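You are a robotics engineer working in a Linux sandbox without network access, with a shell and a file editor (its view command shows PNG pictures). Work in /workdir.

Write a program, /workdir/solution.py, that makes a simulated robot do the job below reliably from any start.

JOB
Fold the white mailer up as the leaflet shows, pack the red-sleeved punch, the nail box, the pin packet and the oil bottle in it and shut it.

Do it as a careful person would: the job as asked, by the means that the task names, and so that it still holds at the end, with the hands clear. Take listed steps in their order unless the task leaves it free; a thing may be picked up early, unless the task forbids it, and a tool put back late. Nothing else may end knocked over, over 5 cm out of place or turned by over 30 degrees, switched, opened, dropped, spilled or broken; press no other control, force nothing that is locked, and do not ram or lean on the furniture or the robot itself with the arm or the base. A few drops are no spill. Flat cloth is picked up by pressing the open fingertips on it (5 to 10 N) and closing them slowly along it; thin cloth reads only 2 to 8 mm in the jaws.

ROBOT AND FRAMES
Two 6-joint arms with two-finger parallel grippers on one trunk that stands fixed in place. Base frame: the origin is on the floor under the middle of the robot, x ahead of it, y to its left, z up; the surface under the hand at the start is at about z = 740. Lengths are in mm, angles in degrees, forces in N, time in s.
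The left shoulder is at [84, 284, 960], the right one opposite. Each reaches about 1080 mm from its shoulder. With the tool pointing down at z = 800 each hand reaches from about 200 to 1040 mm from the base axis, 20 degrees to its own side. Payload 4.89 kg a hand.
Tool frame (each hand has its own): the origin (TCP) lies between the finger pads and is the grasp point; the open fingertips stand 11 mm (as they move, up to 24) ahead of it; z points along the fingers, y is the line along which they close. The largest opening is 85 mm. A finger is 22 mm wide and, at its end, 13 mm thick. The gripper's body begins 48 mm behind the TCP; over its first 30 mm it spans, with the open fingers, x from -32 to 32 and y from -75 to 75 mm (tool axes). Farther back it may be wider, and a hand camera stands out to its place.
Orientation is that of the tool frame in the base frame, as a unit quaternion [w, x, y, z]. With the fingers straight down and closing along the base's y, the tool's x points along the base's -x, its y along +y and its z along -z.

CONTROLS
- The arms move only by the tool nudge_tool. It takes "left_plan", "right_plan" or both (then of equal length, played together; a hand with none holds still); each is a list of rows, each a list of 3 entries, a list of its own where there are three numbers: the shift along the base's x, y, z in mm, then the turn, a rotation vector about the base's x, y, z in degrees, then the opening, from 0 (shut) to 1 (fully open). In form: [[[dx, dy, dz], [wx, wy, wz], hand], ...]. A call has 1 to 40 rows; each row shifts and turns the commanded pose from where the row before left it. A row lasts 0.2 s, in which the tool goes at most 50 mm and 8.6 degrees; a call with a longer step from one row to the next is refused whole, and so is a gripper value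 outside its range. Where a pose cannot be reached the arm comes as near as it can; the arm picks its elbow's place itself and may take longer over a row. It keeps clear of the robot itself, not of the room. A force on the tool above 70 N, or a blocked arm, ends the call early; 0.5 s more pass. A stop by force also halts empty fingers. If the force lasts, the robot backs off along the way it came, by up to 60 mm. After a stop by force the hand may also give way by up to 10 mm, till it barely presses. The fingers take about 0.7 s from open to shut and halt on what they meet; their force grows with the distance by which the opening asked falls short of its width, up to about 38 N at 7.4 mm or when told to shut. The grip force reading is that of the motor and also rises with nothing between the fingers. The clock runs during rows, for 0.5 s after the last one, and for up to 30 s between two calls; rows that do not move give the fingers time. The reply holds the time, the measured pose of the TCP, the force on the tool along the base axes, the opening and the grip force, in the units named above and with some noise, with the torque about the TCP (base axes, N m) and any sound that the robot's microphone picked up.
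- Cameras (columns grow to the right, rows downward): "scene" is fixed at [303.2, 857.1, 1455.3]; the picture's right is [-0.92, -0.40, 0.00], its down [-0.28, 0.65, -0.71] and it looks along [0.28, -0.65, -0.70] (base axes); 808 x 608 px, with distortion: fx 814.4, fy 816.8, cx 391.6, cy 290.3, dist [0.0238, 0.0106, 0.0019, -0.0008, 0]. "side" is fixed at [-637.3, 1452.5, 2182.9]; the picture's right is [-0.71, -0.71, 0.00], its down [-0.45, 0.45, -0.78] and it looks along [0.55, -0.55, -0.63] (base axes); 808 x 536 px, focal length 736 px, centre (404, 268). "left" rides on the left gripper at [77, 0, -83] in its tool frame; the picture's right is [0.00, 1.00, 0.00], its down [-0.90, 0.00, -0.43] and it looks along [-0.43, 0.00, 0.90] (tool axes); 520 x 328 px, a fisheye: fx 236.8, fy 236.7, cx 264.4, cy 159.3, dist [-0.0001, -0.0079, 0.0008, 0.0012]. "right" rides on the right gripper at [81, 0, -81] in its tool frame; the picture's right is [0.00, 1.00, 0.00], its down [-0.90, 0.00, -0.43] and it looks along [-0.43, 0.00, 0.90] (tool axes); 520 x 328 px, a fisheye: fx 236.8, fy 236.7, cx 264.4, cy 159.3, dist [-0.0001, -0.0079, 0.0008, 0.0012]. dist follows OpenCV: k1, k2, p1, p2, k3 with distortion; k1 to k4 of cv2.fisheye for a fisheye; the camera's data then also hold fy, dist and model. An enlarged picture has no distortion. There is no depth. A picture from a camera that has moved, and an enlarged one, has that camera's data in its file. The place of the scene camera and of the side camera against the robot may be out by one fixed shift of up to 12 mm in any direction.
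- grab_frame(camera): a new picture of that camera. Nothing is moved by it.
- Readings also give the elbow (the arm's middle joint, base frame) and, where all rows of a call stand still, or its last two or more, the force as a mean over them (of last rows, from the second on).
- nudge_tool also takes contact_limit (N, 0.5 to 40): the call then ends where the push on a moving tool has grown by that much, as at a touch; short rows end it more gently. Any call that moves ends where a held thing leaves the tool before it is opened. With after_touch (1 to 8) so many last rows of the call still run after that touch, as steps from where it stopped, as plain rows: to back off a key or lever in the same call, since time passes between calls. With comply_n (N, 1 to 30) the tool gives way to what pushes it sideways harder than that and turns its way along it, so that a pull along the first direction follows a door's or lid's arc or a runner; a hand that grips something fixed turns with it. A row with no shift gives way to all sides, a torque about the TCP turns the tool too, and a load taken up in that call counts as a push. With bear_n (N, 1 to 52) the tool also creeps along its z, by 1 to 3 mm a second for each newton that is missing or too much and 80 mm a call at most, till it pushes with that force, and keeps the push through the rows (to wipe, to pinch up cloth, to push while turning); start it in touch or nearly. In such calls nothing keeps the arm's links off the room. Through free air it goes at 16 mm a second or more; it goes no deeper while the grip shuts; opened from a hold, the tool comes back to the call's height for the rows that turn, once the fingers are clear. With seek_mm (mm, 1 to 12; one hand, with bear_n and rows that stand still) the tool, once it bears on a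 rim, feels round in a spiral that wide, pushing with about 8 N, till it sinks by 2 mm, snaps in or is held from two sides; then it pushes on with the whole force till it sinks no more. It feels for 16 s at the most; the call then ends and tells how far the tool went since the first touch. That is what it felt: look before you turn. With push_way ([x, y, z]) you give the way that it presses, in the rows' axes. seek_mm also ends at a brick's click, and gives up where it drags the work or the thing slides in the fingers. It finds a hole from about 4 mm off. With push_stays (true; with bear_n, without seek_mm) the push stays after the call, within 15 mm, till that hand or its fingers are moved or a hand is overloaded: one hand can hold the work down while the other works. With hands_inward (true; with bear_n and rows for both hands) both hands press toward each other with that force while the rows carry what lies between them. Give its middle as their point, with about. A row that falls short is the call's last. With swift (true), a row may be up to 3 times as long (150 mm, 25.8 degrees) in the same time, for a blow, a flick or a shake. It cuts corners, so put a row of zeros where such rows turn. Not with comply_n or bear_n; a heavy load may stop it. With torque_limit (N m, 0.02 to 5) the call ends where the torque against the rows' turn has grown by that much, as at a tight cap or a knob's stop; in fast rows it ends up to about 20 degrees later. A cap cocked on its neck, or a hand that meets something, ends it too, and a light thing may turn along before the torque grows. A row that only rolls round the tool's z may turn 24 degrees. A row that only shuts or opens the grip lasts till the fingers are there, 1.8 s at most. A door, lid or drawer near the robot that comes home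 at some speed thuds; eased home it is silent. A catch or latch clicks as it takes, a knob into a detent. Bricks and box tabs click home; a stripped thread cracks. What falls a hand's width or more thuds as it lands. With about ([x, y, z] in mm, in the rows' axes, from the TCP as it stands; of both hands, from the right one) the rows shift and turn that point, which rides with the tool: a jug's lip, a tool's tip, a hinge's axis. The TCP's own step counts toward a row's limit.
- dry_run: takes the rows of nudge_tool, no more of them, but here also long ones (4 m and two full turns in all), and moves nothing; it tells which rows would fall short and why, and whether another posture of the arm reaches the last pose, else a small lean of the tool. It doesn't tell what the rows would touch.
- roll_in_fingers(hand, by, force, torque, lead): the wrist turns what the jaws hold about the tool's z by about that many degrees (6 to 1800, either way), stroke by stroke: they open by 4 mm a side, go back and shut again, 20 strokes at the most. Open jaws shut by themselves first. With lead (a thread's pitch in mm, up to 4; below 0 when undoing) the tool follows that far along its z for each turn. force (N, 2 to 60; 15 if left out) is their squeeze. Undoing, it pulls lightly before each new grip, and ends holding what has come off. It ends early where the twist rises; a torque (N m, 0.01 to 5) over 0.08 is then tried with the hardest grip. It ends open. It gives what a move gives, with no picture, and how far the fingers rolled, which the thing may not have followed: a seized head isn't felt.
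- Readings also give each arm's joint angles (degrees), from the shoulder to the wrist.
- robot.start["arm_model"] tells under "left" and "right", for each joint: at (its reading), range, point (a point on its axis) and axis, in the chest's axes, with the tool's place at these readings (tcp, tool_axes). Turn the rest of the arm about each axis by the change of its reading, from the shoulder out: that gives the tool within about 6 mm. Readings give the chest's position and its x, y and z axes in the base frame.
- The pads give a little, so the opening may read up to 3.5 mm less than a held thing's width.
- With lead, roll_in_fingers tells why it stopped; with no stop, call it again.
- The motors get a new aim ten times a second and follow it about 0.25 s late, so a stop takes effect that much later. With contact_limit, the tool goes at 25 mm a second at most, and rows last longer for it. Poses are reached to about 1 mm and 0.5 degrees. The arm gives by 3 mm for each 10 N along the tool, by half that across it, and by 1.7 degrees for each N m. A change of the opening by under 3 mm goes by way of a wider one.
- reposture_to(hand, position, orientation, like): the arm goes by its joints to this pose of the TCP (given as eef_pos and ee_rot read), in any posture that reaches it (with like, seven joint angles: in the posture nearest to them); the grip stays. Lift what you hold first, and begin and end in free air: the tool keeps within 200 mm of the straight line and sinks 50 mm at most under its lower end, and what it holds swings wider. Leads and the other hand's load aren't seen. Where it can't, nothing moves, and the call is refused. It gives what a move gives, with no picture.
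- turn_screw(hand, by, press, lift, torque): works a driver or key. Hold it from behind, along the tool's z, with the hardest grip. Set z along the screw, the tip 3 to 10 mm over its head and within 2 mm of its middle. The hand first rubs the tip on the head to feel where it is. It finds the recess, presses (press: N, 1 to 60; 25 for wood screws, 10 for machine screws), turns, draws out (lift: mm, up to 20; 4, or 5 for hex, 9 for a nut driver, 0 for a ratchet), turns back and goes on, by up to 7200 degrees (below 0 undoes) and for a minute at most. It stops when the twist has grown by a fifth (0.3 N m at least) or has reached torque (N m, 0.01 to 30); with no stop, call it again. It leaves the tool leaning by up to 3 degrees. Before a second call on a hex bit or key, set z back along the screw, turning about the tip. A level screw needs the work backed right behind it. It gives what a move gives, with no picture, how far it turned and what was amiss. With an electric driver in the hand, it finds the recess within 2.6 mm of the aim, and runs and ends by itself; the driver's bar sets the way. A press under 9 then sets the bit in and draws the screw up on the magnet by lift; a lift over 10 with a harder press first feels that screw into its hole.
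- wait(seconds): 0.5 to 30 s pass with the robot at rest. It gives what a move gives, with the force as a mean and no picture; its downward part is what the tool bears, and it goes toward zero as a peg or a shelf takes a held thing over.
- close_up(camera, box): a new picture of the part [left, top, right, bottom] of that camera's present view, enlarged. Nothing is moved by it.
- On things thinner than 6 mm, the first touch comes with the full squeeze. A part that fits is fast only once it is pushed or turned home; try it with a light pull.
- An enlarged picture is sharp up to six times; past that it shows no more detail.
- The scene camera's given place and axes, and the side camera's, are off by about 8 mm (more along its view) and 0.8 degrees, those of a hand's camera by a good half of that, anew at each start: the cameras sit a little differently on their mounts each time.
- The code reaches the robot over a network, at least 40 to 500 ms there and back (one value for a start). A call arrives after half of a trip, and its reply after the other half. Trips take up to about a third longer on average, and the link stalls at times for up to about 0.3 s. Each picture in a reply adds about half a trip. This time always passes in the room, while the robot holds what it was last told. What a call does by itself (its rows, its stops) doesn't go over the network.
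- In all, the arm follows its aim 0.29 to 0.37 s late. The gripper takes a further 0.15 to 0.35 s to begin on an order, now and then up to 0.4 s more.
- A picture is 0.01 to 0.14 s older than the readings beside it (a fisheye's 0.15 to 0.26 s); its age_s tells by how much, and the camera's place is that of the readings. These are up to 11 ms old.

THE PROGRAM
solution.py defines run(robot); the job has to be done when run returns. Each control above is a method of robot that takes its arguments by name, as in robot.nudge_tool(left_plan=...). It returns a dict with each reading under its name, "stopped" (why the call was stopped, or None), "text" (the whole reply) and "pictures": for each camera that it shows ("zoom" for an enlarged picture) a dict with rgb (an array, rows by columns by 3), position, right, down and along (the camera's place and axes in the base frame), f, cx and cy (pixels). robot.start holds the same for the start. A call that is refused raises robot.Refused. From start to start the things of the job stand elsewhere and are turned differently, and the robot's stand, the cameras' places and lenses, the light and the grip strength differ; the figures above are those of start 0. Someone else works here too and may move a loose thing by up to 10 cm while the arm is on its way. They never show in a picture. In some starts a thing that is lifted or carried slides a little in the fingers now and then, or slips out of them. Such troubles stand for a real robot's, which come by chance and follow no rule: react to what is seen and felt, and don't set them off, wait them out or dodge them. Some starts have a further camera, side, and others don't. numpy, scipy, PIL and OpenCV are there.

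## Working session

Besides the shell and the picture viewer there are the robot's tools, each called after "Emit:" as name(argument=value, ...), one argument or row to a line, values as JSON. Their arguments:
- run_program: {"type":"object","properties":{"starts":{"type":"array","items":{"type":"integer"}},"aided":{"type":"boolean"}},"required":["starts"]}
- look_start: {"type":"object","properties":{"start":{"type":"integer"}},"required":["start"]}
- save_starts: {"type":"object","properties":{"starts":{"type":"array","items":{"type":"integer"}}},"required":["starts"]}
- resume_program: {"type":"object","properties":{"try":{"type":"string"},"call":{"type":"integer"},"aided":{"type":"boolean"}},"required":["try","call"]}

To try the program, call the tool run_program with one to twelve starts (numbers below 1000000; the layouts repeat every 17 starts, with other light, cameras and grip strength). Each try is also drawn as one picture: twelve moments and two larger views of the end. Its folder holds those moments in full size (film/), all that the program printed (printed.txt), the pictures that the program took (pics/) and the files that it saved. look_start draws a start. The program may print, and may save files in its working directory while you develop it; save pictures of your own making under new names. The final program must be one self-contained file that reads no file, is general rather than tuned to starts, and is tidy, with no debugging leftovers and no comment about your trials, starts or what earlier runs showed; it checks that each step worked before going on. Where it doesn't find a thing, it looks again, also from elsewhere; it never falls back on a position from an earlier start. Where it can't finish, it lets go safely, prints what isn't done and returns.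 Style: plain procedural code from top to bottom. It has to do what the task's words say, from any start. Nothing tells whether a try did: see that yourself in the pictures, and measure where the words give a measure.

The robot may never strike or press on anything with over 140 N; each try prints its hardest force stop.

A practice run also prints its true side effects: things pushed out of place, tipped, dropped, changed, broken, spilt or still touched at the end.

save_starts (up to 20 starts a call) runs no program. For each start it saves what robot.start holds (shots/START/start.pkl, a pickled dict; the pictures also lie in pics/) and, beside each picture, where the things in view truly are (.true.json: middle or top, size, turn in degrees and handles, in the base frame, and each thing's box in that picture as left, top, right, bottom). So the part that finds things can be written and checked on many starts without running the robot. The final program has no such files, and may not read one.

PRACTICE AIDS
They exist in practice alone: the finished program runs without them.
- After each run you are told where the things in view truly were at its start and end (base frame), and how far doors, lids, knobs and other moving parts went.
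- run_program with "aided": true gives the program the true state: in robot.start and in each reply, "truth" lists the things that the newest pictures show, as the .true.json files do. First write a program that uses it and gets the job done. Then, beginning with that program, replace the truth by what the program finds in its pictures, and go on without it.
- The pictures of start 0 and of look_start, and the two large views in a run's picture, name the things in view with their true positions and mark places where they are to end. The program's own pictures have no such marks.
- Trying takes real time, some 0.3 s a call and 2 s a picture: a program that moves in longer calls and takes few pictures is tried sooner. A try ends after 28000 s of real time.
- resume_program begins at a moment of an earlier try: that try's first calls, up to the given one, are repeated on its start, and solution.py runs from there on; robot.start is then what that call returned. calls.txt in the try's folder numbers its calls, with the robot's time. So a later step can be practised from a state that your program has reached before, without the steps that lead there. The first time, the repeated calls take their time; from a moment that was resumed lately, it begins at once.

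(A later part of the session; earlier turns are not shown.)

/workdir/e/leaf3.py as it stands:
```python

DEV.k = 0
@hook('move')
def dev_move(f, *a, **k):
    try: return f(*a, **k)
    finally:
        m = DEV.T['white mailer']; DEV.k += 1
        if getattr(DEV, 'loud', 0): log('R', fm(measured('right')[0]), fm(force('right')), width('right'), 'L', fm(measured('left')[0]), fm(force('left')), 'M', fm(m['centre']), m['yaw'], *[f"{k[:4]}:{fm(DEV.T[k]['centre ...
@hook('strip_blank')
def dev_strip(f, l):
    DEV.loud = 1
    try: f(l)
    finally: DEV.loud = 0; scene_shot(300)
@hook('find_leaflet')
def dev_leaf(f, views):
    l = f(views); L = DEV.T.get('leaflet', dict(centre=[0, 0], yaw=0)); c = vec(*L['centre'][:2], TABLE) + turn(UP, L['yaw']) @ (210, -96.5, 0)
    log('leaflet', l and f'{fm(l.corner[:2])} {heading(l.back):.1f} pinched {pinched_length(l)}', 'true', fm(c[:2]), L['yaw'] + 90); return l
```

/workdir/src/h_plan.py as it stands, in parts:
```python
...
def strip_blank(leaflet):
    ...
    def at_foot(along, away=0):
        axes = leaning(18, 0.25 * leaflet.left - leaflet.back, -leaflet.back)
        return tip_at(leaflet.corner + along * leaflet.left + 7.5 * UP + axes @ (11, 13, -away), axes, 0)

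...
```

```bash
cd /workdir; cat src/e_fold.py src/f_pack.py src/g_shut.py
```

```text
# ---------------------------------------------------------------- folding the tray
# Card springs back, so each crease is bent well past its place and held there for a while.

def named(part):
    return ('right ' if now.side > 0 else 'left ') + part


def angle_of(name):
    return now.box.folds.get(name, 0)


def on_wall(angle, radius, face=-CARD / 2):
    """How far out from its crease and how high a point on a wall's outer face is."""
    return radius * cos(angle) - face * sin(angle), CARD / 2 + radius * sin(angle) + face * cos(angle)


def at_slots(height, opening=26, rows=1, u=101, front_up=0):
    axes = turn((1, 0, 0), -front_up) @ leaning(45, (-1, 0, 0), (1, 0, 0))
    return at((u, 0, height), axes, opening, x=-11, rows=rows)


def pinch_slots(hand):
    """Let the fingertips' corners drop into the two slots of one side and grip the card between them."""
    move({hand: over(hand, at_slots(24, 48, u=103), 160)})
    press_at(hand, at_slots(7, 48, u=103), 5)
    bear(hand, 5, [shifted(hand, -6 * now.side * now.axes[:, 0], 4), shifted(hand, 0, 4), stay(8, 26), stay(4)])
    check_hold(hand, 33, 41, 'the slots')


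def under_front(angle):
    axes, (out, z) = leaning(35, (0, -1, 0)), on_wall(angle, 60)
    overlap = axes[:, 2] if angle < 55 else vec(0, cos(angle), -sin(angle))
    return at(vec(85, -59 - out, z) + 10 * overlap, axes, x=-11)


def under_lid(angle, away=0):
    point = vec(72, 59 + 195 * cos(angle) + 8 * sin(angle), 195 * sin(angle) - 14 * cos(angle))
    return at(point + (away, 0, 0), leaning(48, flat(22), UP), x=11)


def start_walls():
    """Lift the blank, put the other hand's fingers under a wall, lay the blank down and raise that wall."""
    holder, folder = work_on(1)
    axes = leaning(35, (0, -1, 0))
    pinch_slots(holder)
    if angle_of('front') < 15:
        move({holder: [at_slots(45, rows=4)]})
        move({folder: over(folder, at((85, -150, 25), axes, x=-11), 160) + [under_front(24)]})
        move({holder: [at_slots(28, rows=3, front_up=3), at_slots(11, rows=4, front_up=5.5), at_slots(3, rows=4, front_up=1),
                       stay(1)]})
        bear(holder, 15)
        move({folder: [under_front(a) for a in range(28, 73, 4)] + [stay(2)] + [under_front(a) for a in range(64, 23, -8)]
              + [at((85, -135, 35), axes, x=-11), at((100, -130, 110), leaning(15, (0, -1, 0)), x=-11)]})
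        now.box.folds['front'] = 31
    if angle_of('back') < 15:
        move({holder: [at_slots(55, rows=5)]})
        move({folder: [at((230, -100, 130), UPRIGHT, x=-11), at((200, 235, 130), leaning(48, flat(22), UP), x=11),
                       under_lid(10, 60), under_lid(10)]})
        move({holder: [at_slots(14, rows=6, front_up=-3), at_slots(3, rows=3), stay(1)]})
        bear(holder, 15)
        move({folder: [under_lid(a) for a in range(14, 83, 4)] + [stay(3)] + [under_lid(a) for a in range(70, 25, -6)]
              + [under_lid(25, 70), under_lid(25, 110), at((260, 130, 170), leaning(20, flat(22), UP))]})
        now.box.folds['back'] = 31
    let_go(holder, 48, 60)


def stand_back_wall(folder):
    def on_lid(angle, radius, lean=0):
        out, z = on_wall(angle, radius)
        return at((70, 59 + out, z), leaning(lean, flat(22), (-1, 0, 0)), y=-8)

    def on_back(angle, radius, u=-30):
        out, z = on_wall(angle, radius)
        return at((u, 59 + out, z), leaning(25, (0, 1, 0), (-1, 0, 0)), y=8)

    low = min(25, angle_of('back') - 5)
    move({folder: over(folder, under_lid(low, 110), 200) + [under_lid(low, 70), under_lid(low)]
          + [under_lid(a) for a in range(25, 91, 5)]
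          + [on_lid(a, 195, 1.2 * max(0, 130 - a)) for a in range(95, 136, 5)]})
    move({folder: [on_back(133, 190, 60), on_back(131, 60), on_back(140, 50), on_back(147, 50), stay(30),
                   on_back(131, 60), on_back(125, 190, 60)] + [on_lid(a, 200) for a in range(120, 89, -10)]
          + [on_lid(70, 220), on_lid(80, 290), at((70, 90, 315), pointing((-1, 0, 0)))]}, step=25)
    now.box.folds['back'] = 85


def stand_front_wall(folder):
    def on_front(angle):
        out, z = on_wall(angle, 60 if angle < 90 else 48)
        return at((-70, -59 - out, z - 12 * (angle < 90)), UPRIGHT, x=-11)

    move({folder: [at((0, -140, 300), UPRIGHT, x=-11), at((-70, -140, 20), UPRIGHT, x=-11)]
          + [on_front(a) for a in range(25, 151, 5)] + [stay(34)] + [on_front(a) for a in range(143, 59, -10)]
          + [at((0, -100, 150), UPRIGHT, x=-11)]})
    now.box.folds['front'] = 84


def stand_walls():
    """Hold the blank down by its left panel and bend the back and the front wall until they stay up."""
    holder, folder = work_on(1)
    axes = leaning(12, (-1, 0, 0))
    move({holder: over(holder, at((-205, 0, 24), axes, FULL, x=11), 190)})
    press_at(holder, at((-205, 0, 7), axes, FULL, x=11), 30)
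    if angle_of('back') < 70:
        stand_back_wall(folder)
    if angle_of('front') < 70:
        stand_front_wall(folder)
    let_go(holder, FULL)


def at_front_wall(z, opening=0, out=0, rows=1):
    """The fingers astride the front wall, which leans out by this angle."""
    lean = turn((1, 0, 0), out)
    return at(vec(-50, -59, 0) + lean @ (0, 0, z), lean @ leaning(8, (-1, 0, 0)), opening, x=11, rows=rows)


def hold_front_wall(hand, out):
    move({hand: over(hand, at_front_wall(80, 40, 4), 160)})
    feel_along(hand, [at_front_wall(45, 40, 4)])
    move({hand: [at_front_wall(30, 40, 4), at_front_wall(10, 14, out, 4), at_front_wall(7, 0, out, 4), stay(1)]})
    bear(hand, 20)
    check_hold(hand, 1.5, 6, 'the front wall')


def fold_ears(side):
    """Sweep the two ears of one side round with the shut fingers."""
    def behind_front_ear(angle, z=24):
        radius, corner = 45 if angle <= 90 else 38, 11 * np.clip((90 - angle) / 10, -1, 1) + 8 * (80 < angle < 100)
        return at((117.8 + radius * cos(angle) + 1.5 * sin(angle), -59 + radius * sin(angle) - 1.5 * cos(angle) - corner, z),
                  UPRIGHT)

    def behind_back_ear(angle):
        radius, corner = 46 if angle <= 90 else 38, 11 * np.clip((90 - angle) / 10, -1, 1) + 8 * (80 < angle < 100)
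        facing = min(angle + 15, 90)
        point = vec(104.8, 61.5, 24) + radius * flat(-angle) + 1.5 * flat(90 - angle)
        return at(point + 13 * flat(90 - facing) - corner * flat(-facing), leaning(30 - facing / 9, flat(-facing)))

    holder, folder = work_on(side)
    hold_front_wall(holder, 0)
    move({folder: over(folder, behind_front_ear(-20, 90), 160) + [behind_front_ear(a) for a in range(-20, 141, 10)]
          + [behind_front_ear(148), stay(25)] + [behind_front_ear(a) for a in range(140, 59, -20)]
          + [behind_front_ear(50, 110)]})
    now.box.folds[named('front ear')] = 72
    outward = leaning(30, (1, 0, 0))
    move({folder: [at((215, 0, 110), leaning(20, (1, 0, 0))), at((215, 95, 60), outward), at((155, 95, 24), outward)]
          + [behind_back_ear(a) for a in range(0, 151, 10)] + [stay(25)] + [behind_back_ear(a) for a in range(140, 59, -20)]
          + [at((175, 15, 40), leaning(20, (0, -1, 0))), at((200, 0, 130), UPRIGHT)]})
    now.box.folds[named('back ear')] = 72
    let_go(holder, 30)


def raise_side(side):
    """Tip the tray up, put the fingers under the side panel, set the tray down and bend the outer wall up.

    The front wall is held leaning out: that lifts its ear, which would else jam against the rising wall.
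    """
    def under(u, z, lean=55, rows=1):
        return at((u, -15, z), leaning(lean, (1, 0, 0), (-1, 0, 1)), x=11, rows=rows)

    def on_arc(angle):
        out, z = on_wall(angle, np.interp(angle, (48, 68), (105, 78)))
        return under(108.3 + out, z, np.interp(angle, (60, 90), (55, 40)))

    holder, folder = work_on(side)
    hold_front_wall(holder, 10)
    place, axes, _ = now.aim[holder]
    place = place + 5 * UP
    move({holder: [(place + 24 * UP, turn(now.axes[:, 1], -7 * side) @ axes, None, 5)],
          folder: over(folder, under(255, 50), 130) + [under(255, 22, rows=3)]})
    move({folder: [under(210, 22, rows=2)]})
    move({holder: [(place, axes, None, 6), stay(1)]})
    bear(holder, 20)
    move({folder: [on_arc(a) for a in range(15, 91, 3)]
          + [stay(8), under(160, 75, 40), under(240, 85, 30), at((245, -15, 110), pointing((-1, -1, 0)))]})
    move({holder: [at_front_wall(7, 0, -1, 5), stay(1)]})
    now.box.folds.update({named('outer'): 40, named('front ear'): 86, named('back ear'): 80})
    let_go(holder, 34)


def hold_left_wall(hand):
    def at_wall(v, z, opening=0, rows=1):
        return at((-105, v, z), leaning(10, (0, -1, 0)), opening, rows=rows)

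    move({hand: over(hand, at_wall(-15, 85, 34), 160)})
    feel_along(hand, [at_wall(-8, 50, 34)])
    move({hand: [at_wall(0, 20, 34, 2), at_wall(0, 20, rows=4), stay(2)]})
    check_hold(hand, 7, 13, 'the left wall')
    bear(hand, 20)


def hold_back_ear(hand):
    """Grip the far side's back ear and tip it down until the back wall is almost upright.

    If that wall leans out, its ear props up the double wall's top; if it leans in, its own edge does.
    """
    def at_ear(u, v, z, opening=0, tipped=0, rows=1):
        tip = turn((1, 0, 0), tipped)
        return at(vec(u, 59, 0) + tip @ (0, v - 59, z), tip @ leaning(5, (0, -1, 0)), opening, rows=rows)

    move({hand: over(hand, at_ear(-111, 15, 90, 32), 160)})
    feel_along(hand, [at_ear(-111, 30, 34, 32)])
    move({hand: [at_ear(-105.5, 30, 32, rows=6), stay(3)]})
    check_hold(hand, 1.5, 6, 'the back ear')
    move({hand: [at_ear(-105.5, 30, 32, 0, 86 - angle_of('back'), 5)]})
    bear(hand, 8)


def roll_side(side):
    """Roll the inner wall over the ears, squeeze it against the outer wall and press its tabs home.

    The hand leans far out, so that a fingertip and not the finger's side meets the panel. That finger
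    bends the wall's top just above its crease while the other one keeps the outer wall up.
    """
    def pushing(u, z, opening, lean, rows=1):
        return at((u, 0, z), leaning(lean, (1, 0, 0), (0, -1, 0)), opening, y=-opening / 2, rows=rows)

    def astride(inner, outer, z, rows=1):
        return at(((inner + outer) / 2, 0, z), UPRIGHT, outer - inner, rows=rows)

    def swung(angle):
        return astride(100 - 47 * sin(angle), 113, 62 - 47 * cos(angle))

    holder, folder = work_on(side)
    (hold_left_wall if side > 0 else hold_back_ear)(holder)
    move({folder: over(folder, pushing(270, 50, 38, 35), 200)
          + [pushing(258, 25, 38, 40, 2), pushing(208, 41, 38, 50, 4), pushing(183, 50, 38, 50, 3)]})
    move({folder: [pushing(122, 48, 38, 50, 12), pushing(113, 50, 38, 25, 6), astride(103, 141, 67, 5), stay(1)]})
    bear(folder, 25)
    if measured(folder)[0][2] < astride(103, 141, 54)[0][2]:
        raise Trouble('the finger slipped off the inner wall')
    move({folder: [astride(101, 139, 65, 2), pushing(148, 42, 55, 25, 4), pushing(111, 46, 55, 25, 6), astride(57, 113, 42, 6)]})
    move({folder: [swung(a) for a in range(65, 24, -5)] + [astride(82, 112, 17), stay(2)]})
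    now.clicks = 0
    now.box.folds.update({named(part): 89 for part in ('outer', 'top', 'inner', 'front ear', 'back ear')}, back=87)
    move({folder: [astride(90, 110, 20.5, 4), astride(96, 110, 22.5, 4), astride(100, 110, 24, 4),
                   astride(105, 105, 24, 5), stay(2)]})
    check_width(folder, 7, 13, 'the double wall')
    move({folder: [astride(105, 105, 16, 3), stay(1)]})
    above, on = (at((103, 0, z), leaning(10, (0, -1, 0)), rows=3) for z in (85, 71))
    move({folder: [astride(98, 112, 20, 5), astride(90, 120, 85, 2), above, on, stay(1)]})
    for newtons in (10, 20, 35):
        if newtons < 30 or now.clicks < 2:
            bear(folder, newtons)
    move({folder: [above]})
    let_go(holder, 14)


def carry_tray(place):
    """Take the tray by its front wall to another place, just clear of the table."""
    holder, other = work_on(1)
    park(other)
    hold_front_wall(holder, 5)
    move({holder: [at_front_wall(19, 0, 8, 3)]})
    set_frame(place, -90)
    move({holder: [at_front_wall(19, 0, 8, 3), at_front_wall(7, 0, 5, 3), stay(1)]}, step=15, swing=3)
    let_go(holder, 34)


# ---------------------------------------------------------------- picking and packing

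SPOTS = {'punch': (0, -24), 'nail box': (-32, 21), 'pin packet': (26, 26), 'oil bottle': (42, 21)}


def grip_point(name, thing):
    """Where the fingertips go: on the punch at the inner end of its sleeve, on the others at the middle."""
    x, y, _ = thing.centre + 17 * (name == 'punch') * thing.way
    return vec(x, y, TABLE + (13 if name == 'punch' else 8))


def best_grip(hand, name, lean, field):
    thing = now.things[name]
    poses = [tip_at(grip_point(name, thing), leaning(lean, s * thing.way), thing.size[1] + 24) for s in (1, -1)]
    costs = [pose_cost(hand, field, *pose[:3]) + abs(posture(hand, *pose[:2])[1]) / 100 for pose in poses]
    return poses[np.argmin(costs)][1], min(costs)


def pick(hand, name, lean):
    """Look at a thing from just above it and grip it. Tells whether its way points to the camera's side."""
    for _ in range(4):
        before = now.things[name]
        axes = best_grip(hand, name, lean, obstacles(without=name))[0]
        hover = tip_at(grip_point(name, before) + 130 * UP, pointing(axes[:, 0]), FULL)
        move({hand: over(hand, hover, 320) + [stay(3)]})
        thing = now.things[name] = spot_thing(name, [snap(hand)], before.centre) or find_thing(name, [])
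        if np.linalg.norm(thing.centre - before.centre) < 20 and abs(thing.way @ before.way) > cos(15):
            break
    else:
        raise Trouble(f'the {name} was not seen clearly')
    forward = np.sign(thing.way @ axes[:, 0])
    point, axes, across = grip_point(name, thing), leaning(lean, forward * thing.way), thing.size[1]
    move({hand: [tip_at(point + (thing.size[2] + 12) * UP, axes, across + 24, 3)]})
    feel_along(hand, [tip_at(point, axes, across + 24)], 8)
    move({hand: [tip_at(point, axes, across - 2, 3), stay(3, 0), stay(1)]})
    check_hold(hand, across - 7, across + 4, f'the {name}')
    return forward


def carry_thing(hand, name, goal):
    """Carry what is held to a pose, at that pose's height and by the freest of a few ways."""
    (start, _, _), (end, axes, _, _), field = now.aim[hand], goal, obstacles(without=name)
    lift = [shifted(hand, 15 * UP, 2), (vec(*start[:2], end[2]), None, 0, 2)]
    ways = [lift + [(vec(x, y, end[2]), turned, 0, 1), (end, axes, 0, 1)]
            for x in (start[0], end[0], 480, 560) for y in (start[1], end[1]) for turned in (None, axes)]

    def cost(way):
        poses = interpolate(hand, way, 35, 8)
        return path_cost(pose_cost(hand, field, *map(np.array, zip(*poses)))) + len(poses) / 20

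    move({hand: min(ways, key=cost)}, step=35)


def set_down(hand, goal, opening, slide=None):
    """Lower what is held until it touches, slide it along if so asked, and open the fingers there."""
    touched = move({hand: [goal[:2] + (0, 1)]}, contact_limit=6)
    if slide is not None:
        move({hand: [shifted(hand, 2 * touched * UP)]})
        move({hand: [shifted(hand, slide)]}, contact_limit=6)
    now.held.clear()
    move({hand: [shifted(hand, UP), stay(4, opening), shifted(hand, 30 * UP, 3)]})


def shift_thing(name, centre, way):
    pick('left', name, 0)
    thing, field = now.things[name], obstacles(without=name)
    point, across = vec(*centre[:2], TABLE + 8), thing.size[1]
    axes = min((pointing(way), pointing(-way)), key=lambda axes: abs(posture('left', point, axes)[1])
               + 100 * pose_cost('left', field, *tip_at(point, axes, across + 24)[:3]))
    carry_thing('left', name, tip_at(point + 40 * UP, axes, across))
    move({'left': [tip_at(point + 12 * UP, axes, across)[:2] + (0, 2)]})
    set_down('left', tip_at(point, axes, across), across + 16)
    thing.centre, thing.way = vec(*centre[:2], thing.centre[2]), way


def in_tray(name, forward, z, du=0):
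    """The pose that holds a thing at this height over its place in the tray."""
    work_on(1)
    axes = pointing((1, 0, 0)) if name == 'punch' else leaning(18, (0, -1, 0))
    off_middle = -10 * forward * (name in ('punch', 'oil bottle')) * unit(axes[:, 0] * (1, 1, 0))
    return at(vec(*SPOTS[name], z) + (du, 0, 0) + off_middle, axes, now.things[name].size[1])[:2] + (0, 1)


def put_in(hand, name, forward):
    """Lower a thing into the tray. The pin packet is slid along to make room for the bottle."""
    slide = -32 * now.axes[:, 0] if name == 'pin packet' else None
    move({hand: [in_tray(name, forward, 100, 250 if hand == 'right' else -250), in_tray(name, forward, 100)]}, step=35)
    set_down(hand, in_tray(name, forward, 18 if name == 'punch' else 12.5), now.things[name].size[1] + 7, slide)
    if name == 'punch':
        move({hand: [at((-10 * forward, v, z), leaning(lean, (0, -1, 0), (1, 0, 0)), rows=rows) for v, z, lean, rows in
                     ((-24, 60, 0, 1), (-15, 60, 12, 3), (22, 55, 25, 2), (22, 18, 25, 3), (-4, 17, 12, 8),
                      (-4, 17, 12, 2), (5, 18, 15, 2), (0, 130, 15, 2))]})
    else:
        move({hand: [shifted(hand, 90 * UP, 2)]})
    move({hand: [at((190 if hand == 'right' else -190, -40, 180), now.axes.T @ now.aim[hand][1], 40)]})


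def is_in_tray(name, views):
    """Whether the thing's colour, for the white bottle that of its nozzle, shows between the tray's walls."""
    points = grid(np.arange(-98, 99, 2), np.arange(-56, 57, 2), [15]) @ now.axes.T + now.origin
    colour, least = ('green', 5) if name == 'oil bottle' else (THINGS[name][0], 80)
    return max(lookup(getattr(view, colour), project(view, points)).sum() for view in views) >= least


def fetch(name):
    hand = 'right' if name == 'punch' else 'left'
    forward = pick(hand, name, 0 if name == 'punch' else 18)
    carry_thing(hand, name, in_tray(name, forward, 100, 250 if hand == 'right' else -250))
    put_in(hand, name, forward)


def pack(name):
    for _ in range(5):
        attempt(fetch, name)
        if is_in_tray(name, look_at_mailer()):
            del now.things[name]
            return
    raise Trouble(f'the {name} could not be packed')


# ---------------------------------------------------------------- shutting the lid
# Here the lid's lean is counted from the upright toward the front wall.

def lid_way(lean):
    return vec(0, -sin(lean), cos(lean))


def on_lid(lean, reach):
    return vec(0, 61, 62.5) + reach * lid_way(lean)


def on_tuck(lean, bent, reach, u, face=0):
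    return on_lid(lean, 115) + reach * lid_way(lean + bent) + face * lid_way(lean + bent + 90) + (u, 0, 0)


def fold_wings():
    """Grip both wings from above, turn them in and lower the lid until they are between the side walls."""
    def at_wing(side, lean, bent, opening=0, away=0, rows=1):
        work_on(side)
        outward = vec(cos(bent), 0, 0) + sin(bent) * lid_way(lean + 90)
        axes = pointing(outward, -lid_way(lean) * cos(12) - outward * sin(12))
        return at(on_lid(lean, 76) + (96.8, 0, 0) + 26 * outward - away * axes[:, 2], axes, opening, rows=rows)

    def both(*poses):
        move({hand: [at_wing(side, *pose) for pose in poses] for hand, side in zip(HANDS, (-1, 1))})

    lean = angle_of('back') + angle_of('lid') - 88
    bent = {side: angle_of(name) for side, name in ((-1, 'left wing'), (1, 'right wing'))}
    sides = dict(zip(HANDS, (-1, 1)))
    move({hand: over(hand, at_wing(side, lean, bent[side], 36, 60), 240)
          + [at_wing(side, lean, bent[side], 36, rows=3), at_wing(side, lean, bent[side], rows=4), stay(2)]
          for hand, side in sides.items()})
    for hand in HANDS:
        check_hold(hand, 1.5, 6, 'its wing')
    both(*[(0, a) for a in range(6, 97, 6) if a > min(bent.values())])
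    both(*[(a, 95 if a < 40 else 92) for a in range(4, 57, 4)], (56, 92, 0, 0, 10))
    now.held.clear()
    both((56, 90, 24, 0, 3), (50, 90, 24, 70, 3), (20, 60, 24, 110))
    now.box.folds.update({'lid': 34, 'left wing': 86, 'right wing': 86})
    for hand, side in sides.items():
        work_on(side)
        move({hand: [at((210, -50, 250), UPRIGHT, 24)]})


def back_up(hand):
    """Stand the open fingers behind the back wall, so that the light box cannot slide away."""
    z = unit((0.3, -0.72, -1))
    axes = pointing(np.cross(np.cross(z, (0, -1, 0)), z), z)
    move({hand: [at((-270, -20, 200), UPRIGHT, 76)]
          + [at(point, axes, 76, x=11, rows=rows) for point, rows in
             (((-240, 110, 120), 1), ((15, 100, 80), 1), ((15, 80, 42), 3), ((15, 62.5, 42), 4))] + [stay(1)]})


def crease_tuck(hand, lean):
    """Grip the tuck from the side and bend it in."""
    def at_tuck(lean, bent, opening=0, away=0, rows=1):
        way = lid_way(lean + bent)
        axes = pointing(way, vec(-cos(22), 0, 0) + sin(22) * way)
        return at(on_tuck(lean, bent, 46, 74) - away * axes[:, 2], axes, opening, rows=rows)

    aside = leaning(50, (1, 0.7, 0), (0, -1, 0))
    move({hand: [at((230, 20, 230), aside, 76), at_tuck(lean, 0, 76, 60), at_tuck(lean, 0, 76, rows=3),
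                 at_tuck(lean, 0, rows=7), stay(2)]})
    check_hold(hand, 1.5, 6, 'the tuck')
    move({hand: [at_tuck(35 + a / 10, a) for a in range(5, 71, 5)]
          + [at_tuck(43.5, 85, rows=4), at_tuck(44.7, 97, rows=4), stay(3), at_tuck(38, 50, rows=8)]})
    now.held.clear()
    move({hand: [at_tuck(38, 50, 24, rows=3), at_tuck(38, 50, 24, 60, 2), at((200, -50, 220), aside, 46)]})
    now.box.folds['tuck'] = 50


def shut_lid():
    """Crease the tuck, steer it behind the front wall with one finger and press the lid down."""
    def finger(point, lean=20, opening=46, which=1, rows=1):
        axes = leaning(lean, (0, -1, 0), (1, 0, 0))
        return at(point, axes, opening, y=which * opening / 2 * np.sign(-axes[1, 1]), rows=rows)

    def behind_tuck(bent, above=0, rows=1):
        return finger(on_tuck(33 + 0.22 * (bent - 45), bent, 38, 35, -1.5) + above * UP, rows=rows)

    fence, folder = work_on(-1)
    back_up(fence)
    if angle_of('tuck') < 30:
        crease_tuck(folder, angle_of('lid') + angle_of('back') - 86.5)
    move({folder: [finger((150, -70, 195)), behind_tuck(45, 25), behind_tuck(45, rows=3)]
          + [behind_tuck(a) for a in range(50, 116, 5)]
          + [stay(1), finger((35, -47, 82), rows=6), finger((35, -49, 70), rows=5), stay(1)]})
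    resync(fence)
    move({folder: [finger((35, -6, 85), 0, 72, -1, 6), stay(1)],
          fence: [shifted(fence, now.axes @ (0, 25, 10), 3), shifted(fence, now.axes @ (100, 40, 100), 3)]})
    move({folder: [finger((35, -6, 66), 0, 72, -1, 8), stay(1)]})
    bear(folder, 12, [stay(15)])
    move({folder: [shifted(folder, 15 * UP, 5), shifted(folder, 100 * UP, 2)], fence: [at((-220, 20, 200), UPRIGHT, 76)]})
    now.box.folds.update(back=91, lid=87, tuck=92)
```

```bash
cd /workdir; sed -i 's/along \* leaflet.left + 7.5 \* UP/along * leaflet.left + 9.7 * UP/' src/h_plan.py; ./mk2 src/dev.py e/leaf3.py e/leaf4.py; diff src/h_plan.py src_086/h_plan.py; diff src/d_look.py src_086/d_look.py; ls runs | tail -8
```

```text
1822 solution.py
217,218c217
<     move_blank([(0, [(*(now.origin + length * flat(way))[:2], heading(now.axes[:, 0]))])
<                 for way in range(0, 360, 15) for length in (55, 110)], 9)
---
>     move_blank([(0, [(*(now.origin + 110 * flat(way))[:2], heading(now.axes[:, 0]))]) for way in range(0, 360, 15)], 9)
233,249d231
< def at_leaflet(leaflet, depth, opening=0, lift=0, rows=1):
<     """The fingers astride the right edge of the leaflet's board. At a depth of 70 that edge meets the palm."""
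<     axes = pointing(-leaflet.slope, leaflet.left * cos(28) - leaflet.slope * sin(28))
<     return tip_at(leaflet.corner + 75 * leaflet.slope + depth * leaflet.left + lift * UP, axes, opening, rows)
< 
< 
< def grip_leaflet(leaflet, depth):
<     move({'right': over('right', at_leaflet(leaflet, -50, 64), 200)
<           + [at_leaflet(leaflet, 25, 64, rows=3), at_leaflet(leaflet, depth, 40, rows=2), stay(4, 0), stay(1)]})
<     check_width('right', 1.5, 6, 'the leaflet')
< 
< 
< def release_leaflet():
<     back = -130 * now.aim['right'][1][:, 2]
<     move({'right': [stay(4, 30), shifted('right', back, 6), shifted('right', back + 100 * UP)]})
< 
< 
257,258c239,240
< def strip_blank(leaflet):
<     """Hold the leaflet by its edge, set a fingertip against the card's edge at its foot and ease them apart.
---
> def hold_blank_fast():
>     """Steady the blank with the left hand until the right one, leaning to the right, has it by a pair of slots.
260c242
<     The leaflet is hardly lifted, so that the blank stays flat where it swings against the wall.
---
>     That is the right pair, taken as the left pair of a frame beyond it, unless the wrist would then meet the wall.
262,289c244,279
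<     def at_foot(along, away=0):
<         axes = leaning(18, 0.25 * leaflet.left - leaflet.back, -leaflet.back)
<         return tip_at(leaflet.corner + along * leaflet.left + 9.7 * UP + axes @ (11, 13, -away), axes, 0)
< 
<     length, depth, lift = pinched_length(leaflet), 65, 5
<     move({'left': over('left', at_foot(length + 50, 150), 200), 'right': over('right', at_leaflet(leaflet, -50, 64), 200)})
<     try:
<         grip_leaflet(leaflet, depth)
<         move({'right': [at_leaflet(leaflet, depth, 0, lift, 2)]})
<         for along in length + vec(45, 75, 105):
<             move({'left': [at_foot(along, 45)]})
<             if not move({'left': [at_foot(along)]}, contact_limit=4) or now.aim['left'][0][2] < at_foot(0, 3)[0][2]:
<                 break
<         move({'left': [shifted('left', 12 * leaflet.back, 8)]}, contact_limit=2)
<         for _ in range(150):
<             push = force('left') @ leaflet.left
<             apart = measured('right')[0] - at_leaflet(leaflet, 70)[0] - measured('left')[0] + at_foot(0)[0]
<             if apart @ leaflet.left > (0 if push < 3 else 35):
<                 break
<             step, share = np.clip((28 - push) / 4, -2, 6), 1 if push < 4 else 0.2
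<             depth += (1 - share) * step
<             move({'left': [shifted('left', -share * step * leaflet.left, 2)],
<                   'right': [at_leaflet(leaflet, depth, 0, lift, 2), stay(1 if push < 12 else 10)]})
<         move({'right': [at_leaflet(leaflet, depth + 25, 0, lift, 4)]})
<         move({'left': [shifted('left', 10 * leaflet.left - 20 * leaflet.back + 5 * UP, 3), at_foot(depth - 30, 150)]})
<         move({'right': [at_leaflet(leaflet, depth + 25, rows=2)]})
<     finally:
<         release_leaflet()
---
>     side = -np.sign(now.axes[1, 0])
>     beyond = side * now.axes[0, 0] < 0.5
>     spot, axes = vec(*now.origin[:2], TABLE) - side * (55 if beyond else 205) * now.axes[:, 0], leaning(15, (-1, 1, 0))
>     move({'left': over('left', tip_at(spot + 24 * UP, axes, 50), 200)})
>     press_at('left', tip_at(spot + 4 * UP, axes, 50), 10)
>     calibrate(('right',))
>     set_frame(now.origin + 202 * beyond * side * now.axes[:, 0], heading(now.axes[:, 0]))
>     now.side = -side
>     pinch_slots('right')
>     bear('right', 25)
>     let_go('left', FULL)
> 
> 
> def push_leaflet_off():
>     """Hold the blank and ease the leaflet to the left, one finger on its board's face and one round its edge."""
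>     def at_foot(away):
>         axes = leaning(25, -turn(UP, 15) @ leaflet.back)
>         return tip_at(leaflet.corner + 55 * leaflet.left + 30 * leaflet.slope - away * leaflet.back
>                       + axes @ (11, -FULL / 2, 0), axes, FULL)
> 
>     hold_blank_fast()
>     leaflet = find_leaflet([])
>     if not leaflet:
>         raise Trouble('the leaflet was not seen')
>     points = pose_mailer(now.box)[0] - leaflet.corner
>     goal = 27 + 20 + (points @ leaflet.left)[points @ leaflet.back > -5].max(initial=0)
>     move({'left': over('left', at_foot(35), 200)})
>     move({'left': [at_foot(-6)]}, contact_limit=2)
>     for _ in range(200):
>         push = -force('left') @ leaflet.left
>         if (measured('left')[0] - at_foot(0)[0]) @ leaflet.left > goal and push < 8:
>             break
>         move({'left': [shifted('left', np.clip((28 - push) / 4, -2, 5) * leaflet.left, 2), stay(1 if push < 12 else 10)]})
>     clear = -15 * leaflet.left - 40 * leaflet.back
>     move({'left': [shifted('left', -15 * leaflet.left, 3), shifted('left', clear, 3), shifted('left', clear + 120 * UP, 3)]})
>     let_go('right', 48, 60)
293,294c283,284
<     """Find the blank, and strip it out if at least this length of it is pinched."""
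<     for least in (least, 5, 5, np.inf):
---
>     """Find the blank, and take the leaflet off it if at least this length of it is pinched."""
>     for least in (least, 5, 5, 5, 5, np.inf):
299c289
<         attempt(strip_blank, leaflet)
---
>         attempt(push_leaflet_off)
302a293,298
>     """Take the leaflet by the right edge of its board and slide it to the goal."""
>     def at_edge(stand, depth=30, opening=0, lift=0, rows=1):
>         axes = pointing(-stand.slope, stand.left * cos(28) - stand.slope * sin(28))
>         return tip_at(stand.corner + 75 * stand.slope + depth * stand.left + lift * UP, axes, opening, rows)
> 
>     move({'right': over('right', at_edge(leaflet, -50, 64), 200) + [at_edge(leaflet, opening=64, rows=3), stay(6, 0), stay(1)]})
304,305c300,301
<         grip_leaflet(leaflet, 30)
<         move({'right': [at_leaflet(leaflet, 30, 0, 4, 2), at_leaflet(goal, 30, 0, 4, 12), at_leaflet(goal, 30)]})
---
>         check_width('right', 1.5, 6, 'the leaflet')
>         move({'right': [at_edge(leaflet, lift=4, rows=2), at_edge(goal, lift=4, rows=12), at_edge(goal)]})
307c303,304
<         release_leaflet()
---
>         back = -130 * now.aim['right'][1][:, 2]
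>         move({'right': [stay(4, 30), shifted('right', back, 6), shifted('right', back + 100 * UP)]})
42c42
< def calibrate():
---
> def calibrate(hands=HANDS):
48c48
<                  for view in look({'left': (x, y + 140, z, roll), 'right': (x, y - 140, z, roll)})]
---
>                  for view in look({hand: (x, y + (140 if hand == 'left' else -140), z, roll) for hand in hands})]
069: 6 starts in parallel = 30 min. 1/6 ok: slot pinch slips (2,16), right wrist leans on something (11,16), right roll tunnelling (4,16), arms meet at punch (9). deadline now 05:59
069: room WALL ~10 mm behind table back edge (x=926 in layout 16); front-wall lay-down needs hand pitch ~4 deg (pinch pops out)
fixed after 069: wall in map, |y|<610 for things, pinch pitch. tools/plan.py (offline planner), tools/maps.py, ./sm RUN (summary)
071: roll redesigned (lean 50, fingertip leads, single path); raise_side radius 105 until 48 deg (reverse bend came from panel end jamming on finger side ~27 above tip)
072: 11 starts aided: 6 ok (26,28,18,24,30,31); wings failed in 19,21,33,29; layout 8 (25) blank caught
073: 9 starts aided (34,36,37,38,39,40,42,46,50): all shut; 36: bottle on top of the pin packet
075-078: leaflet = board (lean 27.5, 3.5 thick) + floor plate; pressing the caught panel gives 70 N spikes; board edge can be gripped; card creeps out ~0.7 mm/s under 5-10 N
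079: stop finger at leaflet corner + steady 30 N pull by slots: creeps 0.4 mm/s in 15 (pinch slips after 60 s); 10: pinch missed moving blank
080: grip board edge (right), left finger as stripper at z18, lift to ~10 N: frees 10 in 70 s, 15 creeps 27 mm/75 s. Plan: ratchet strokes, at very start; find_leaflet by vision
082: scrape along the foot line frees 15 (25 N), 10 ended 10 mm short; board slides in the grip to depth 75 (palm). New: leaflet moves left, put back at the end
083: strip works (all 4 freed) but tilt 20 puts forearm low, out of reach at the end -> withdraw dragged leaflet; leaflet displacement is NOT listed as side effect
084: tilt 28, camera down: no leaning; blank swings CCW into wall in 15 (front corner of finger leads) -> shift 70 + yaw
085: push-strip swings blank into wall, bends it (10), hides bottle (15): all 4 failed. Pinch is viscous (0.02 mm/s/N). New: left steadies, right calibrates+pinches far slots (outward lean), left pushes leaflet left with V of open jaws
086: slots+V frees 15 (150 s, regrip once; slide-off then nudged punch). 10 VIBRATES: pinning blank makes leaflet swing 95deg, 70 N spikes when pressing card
085_start20
085_start22
085_start27
085_start32
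086_start10
086_start15
086_start27
086_start32
```

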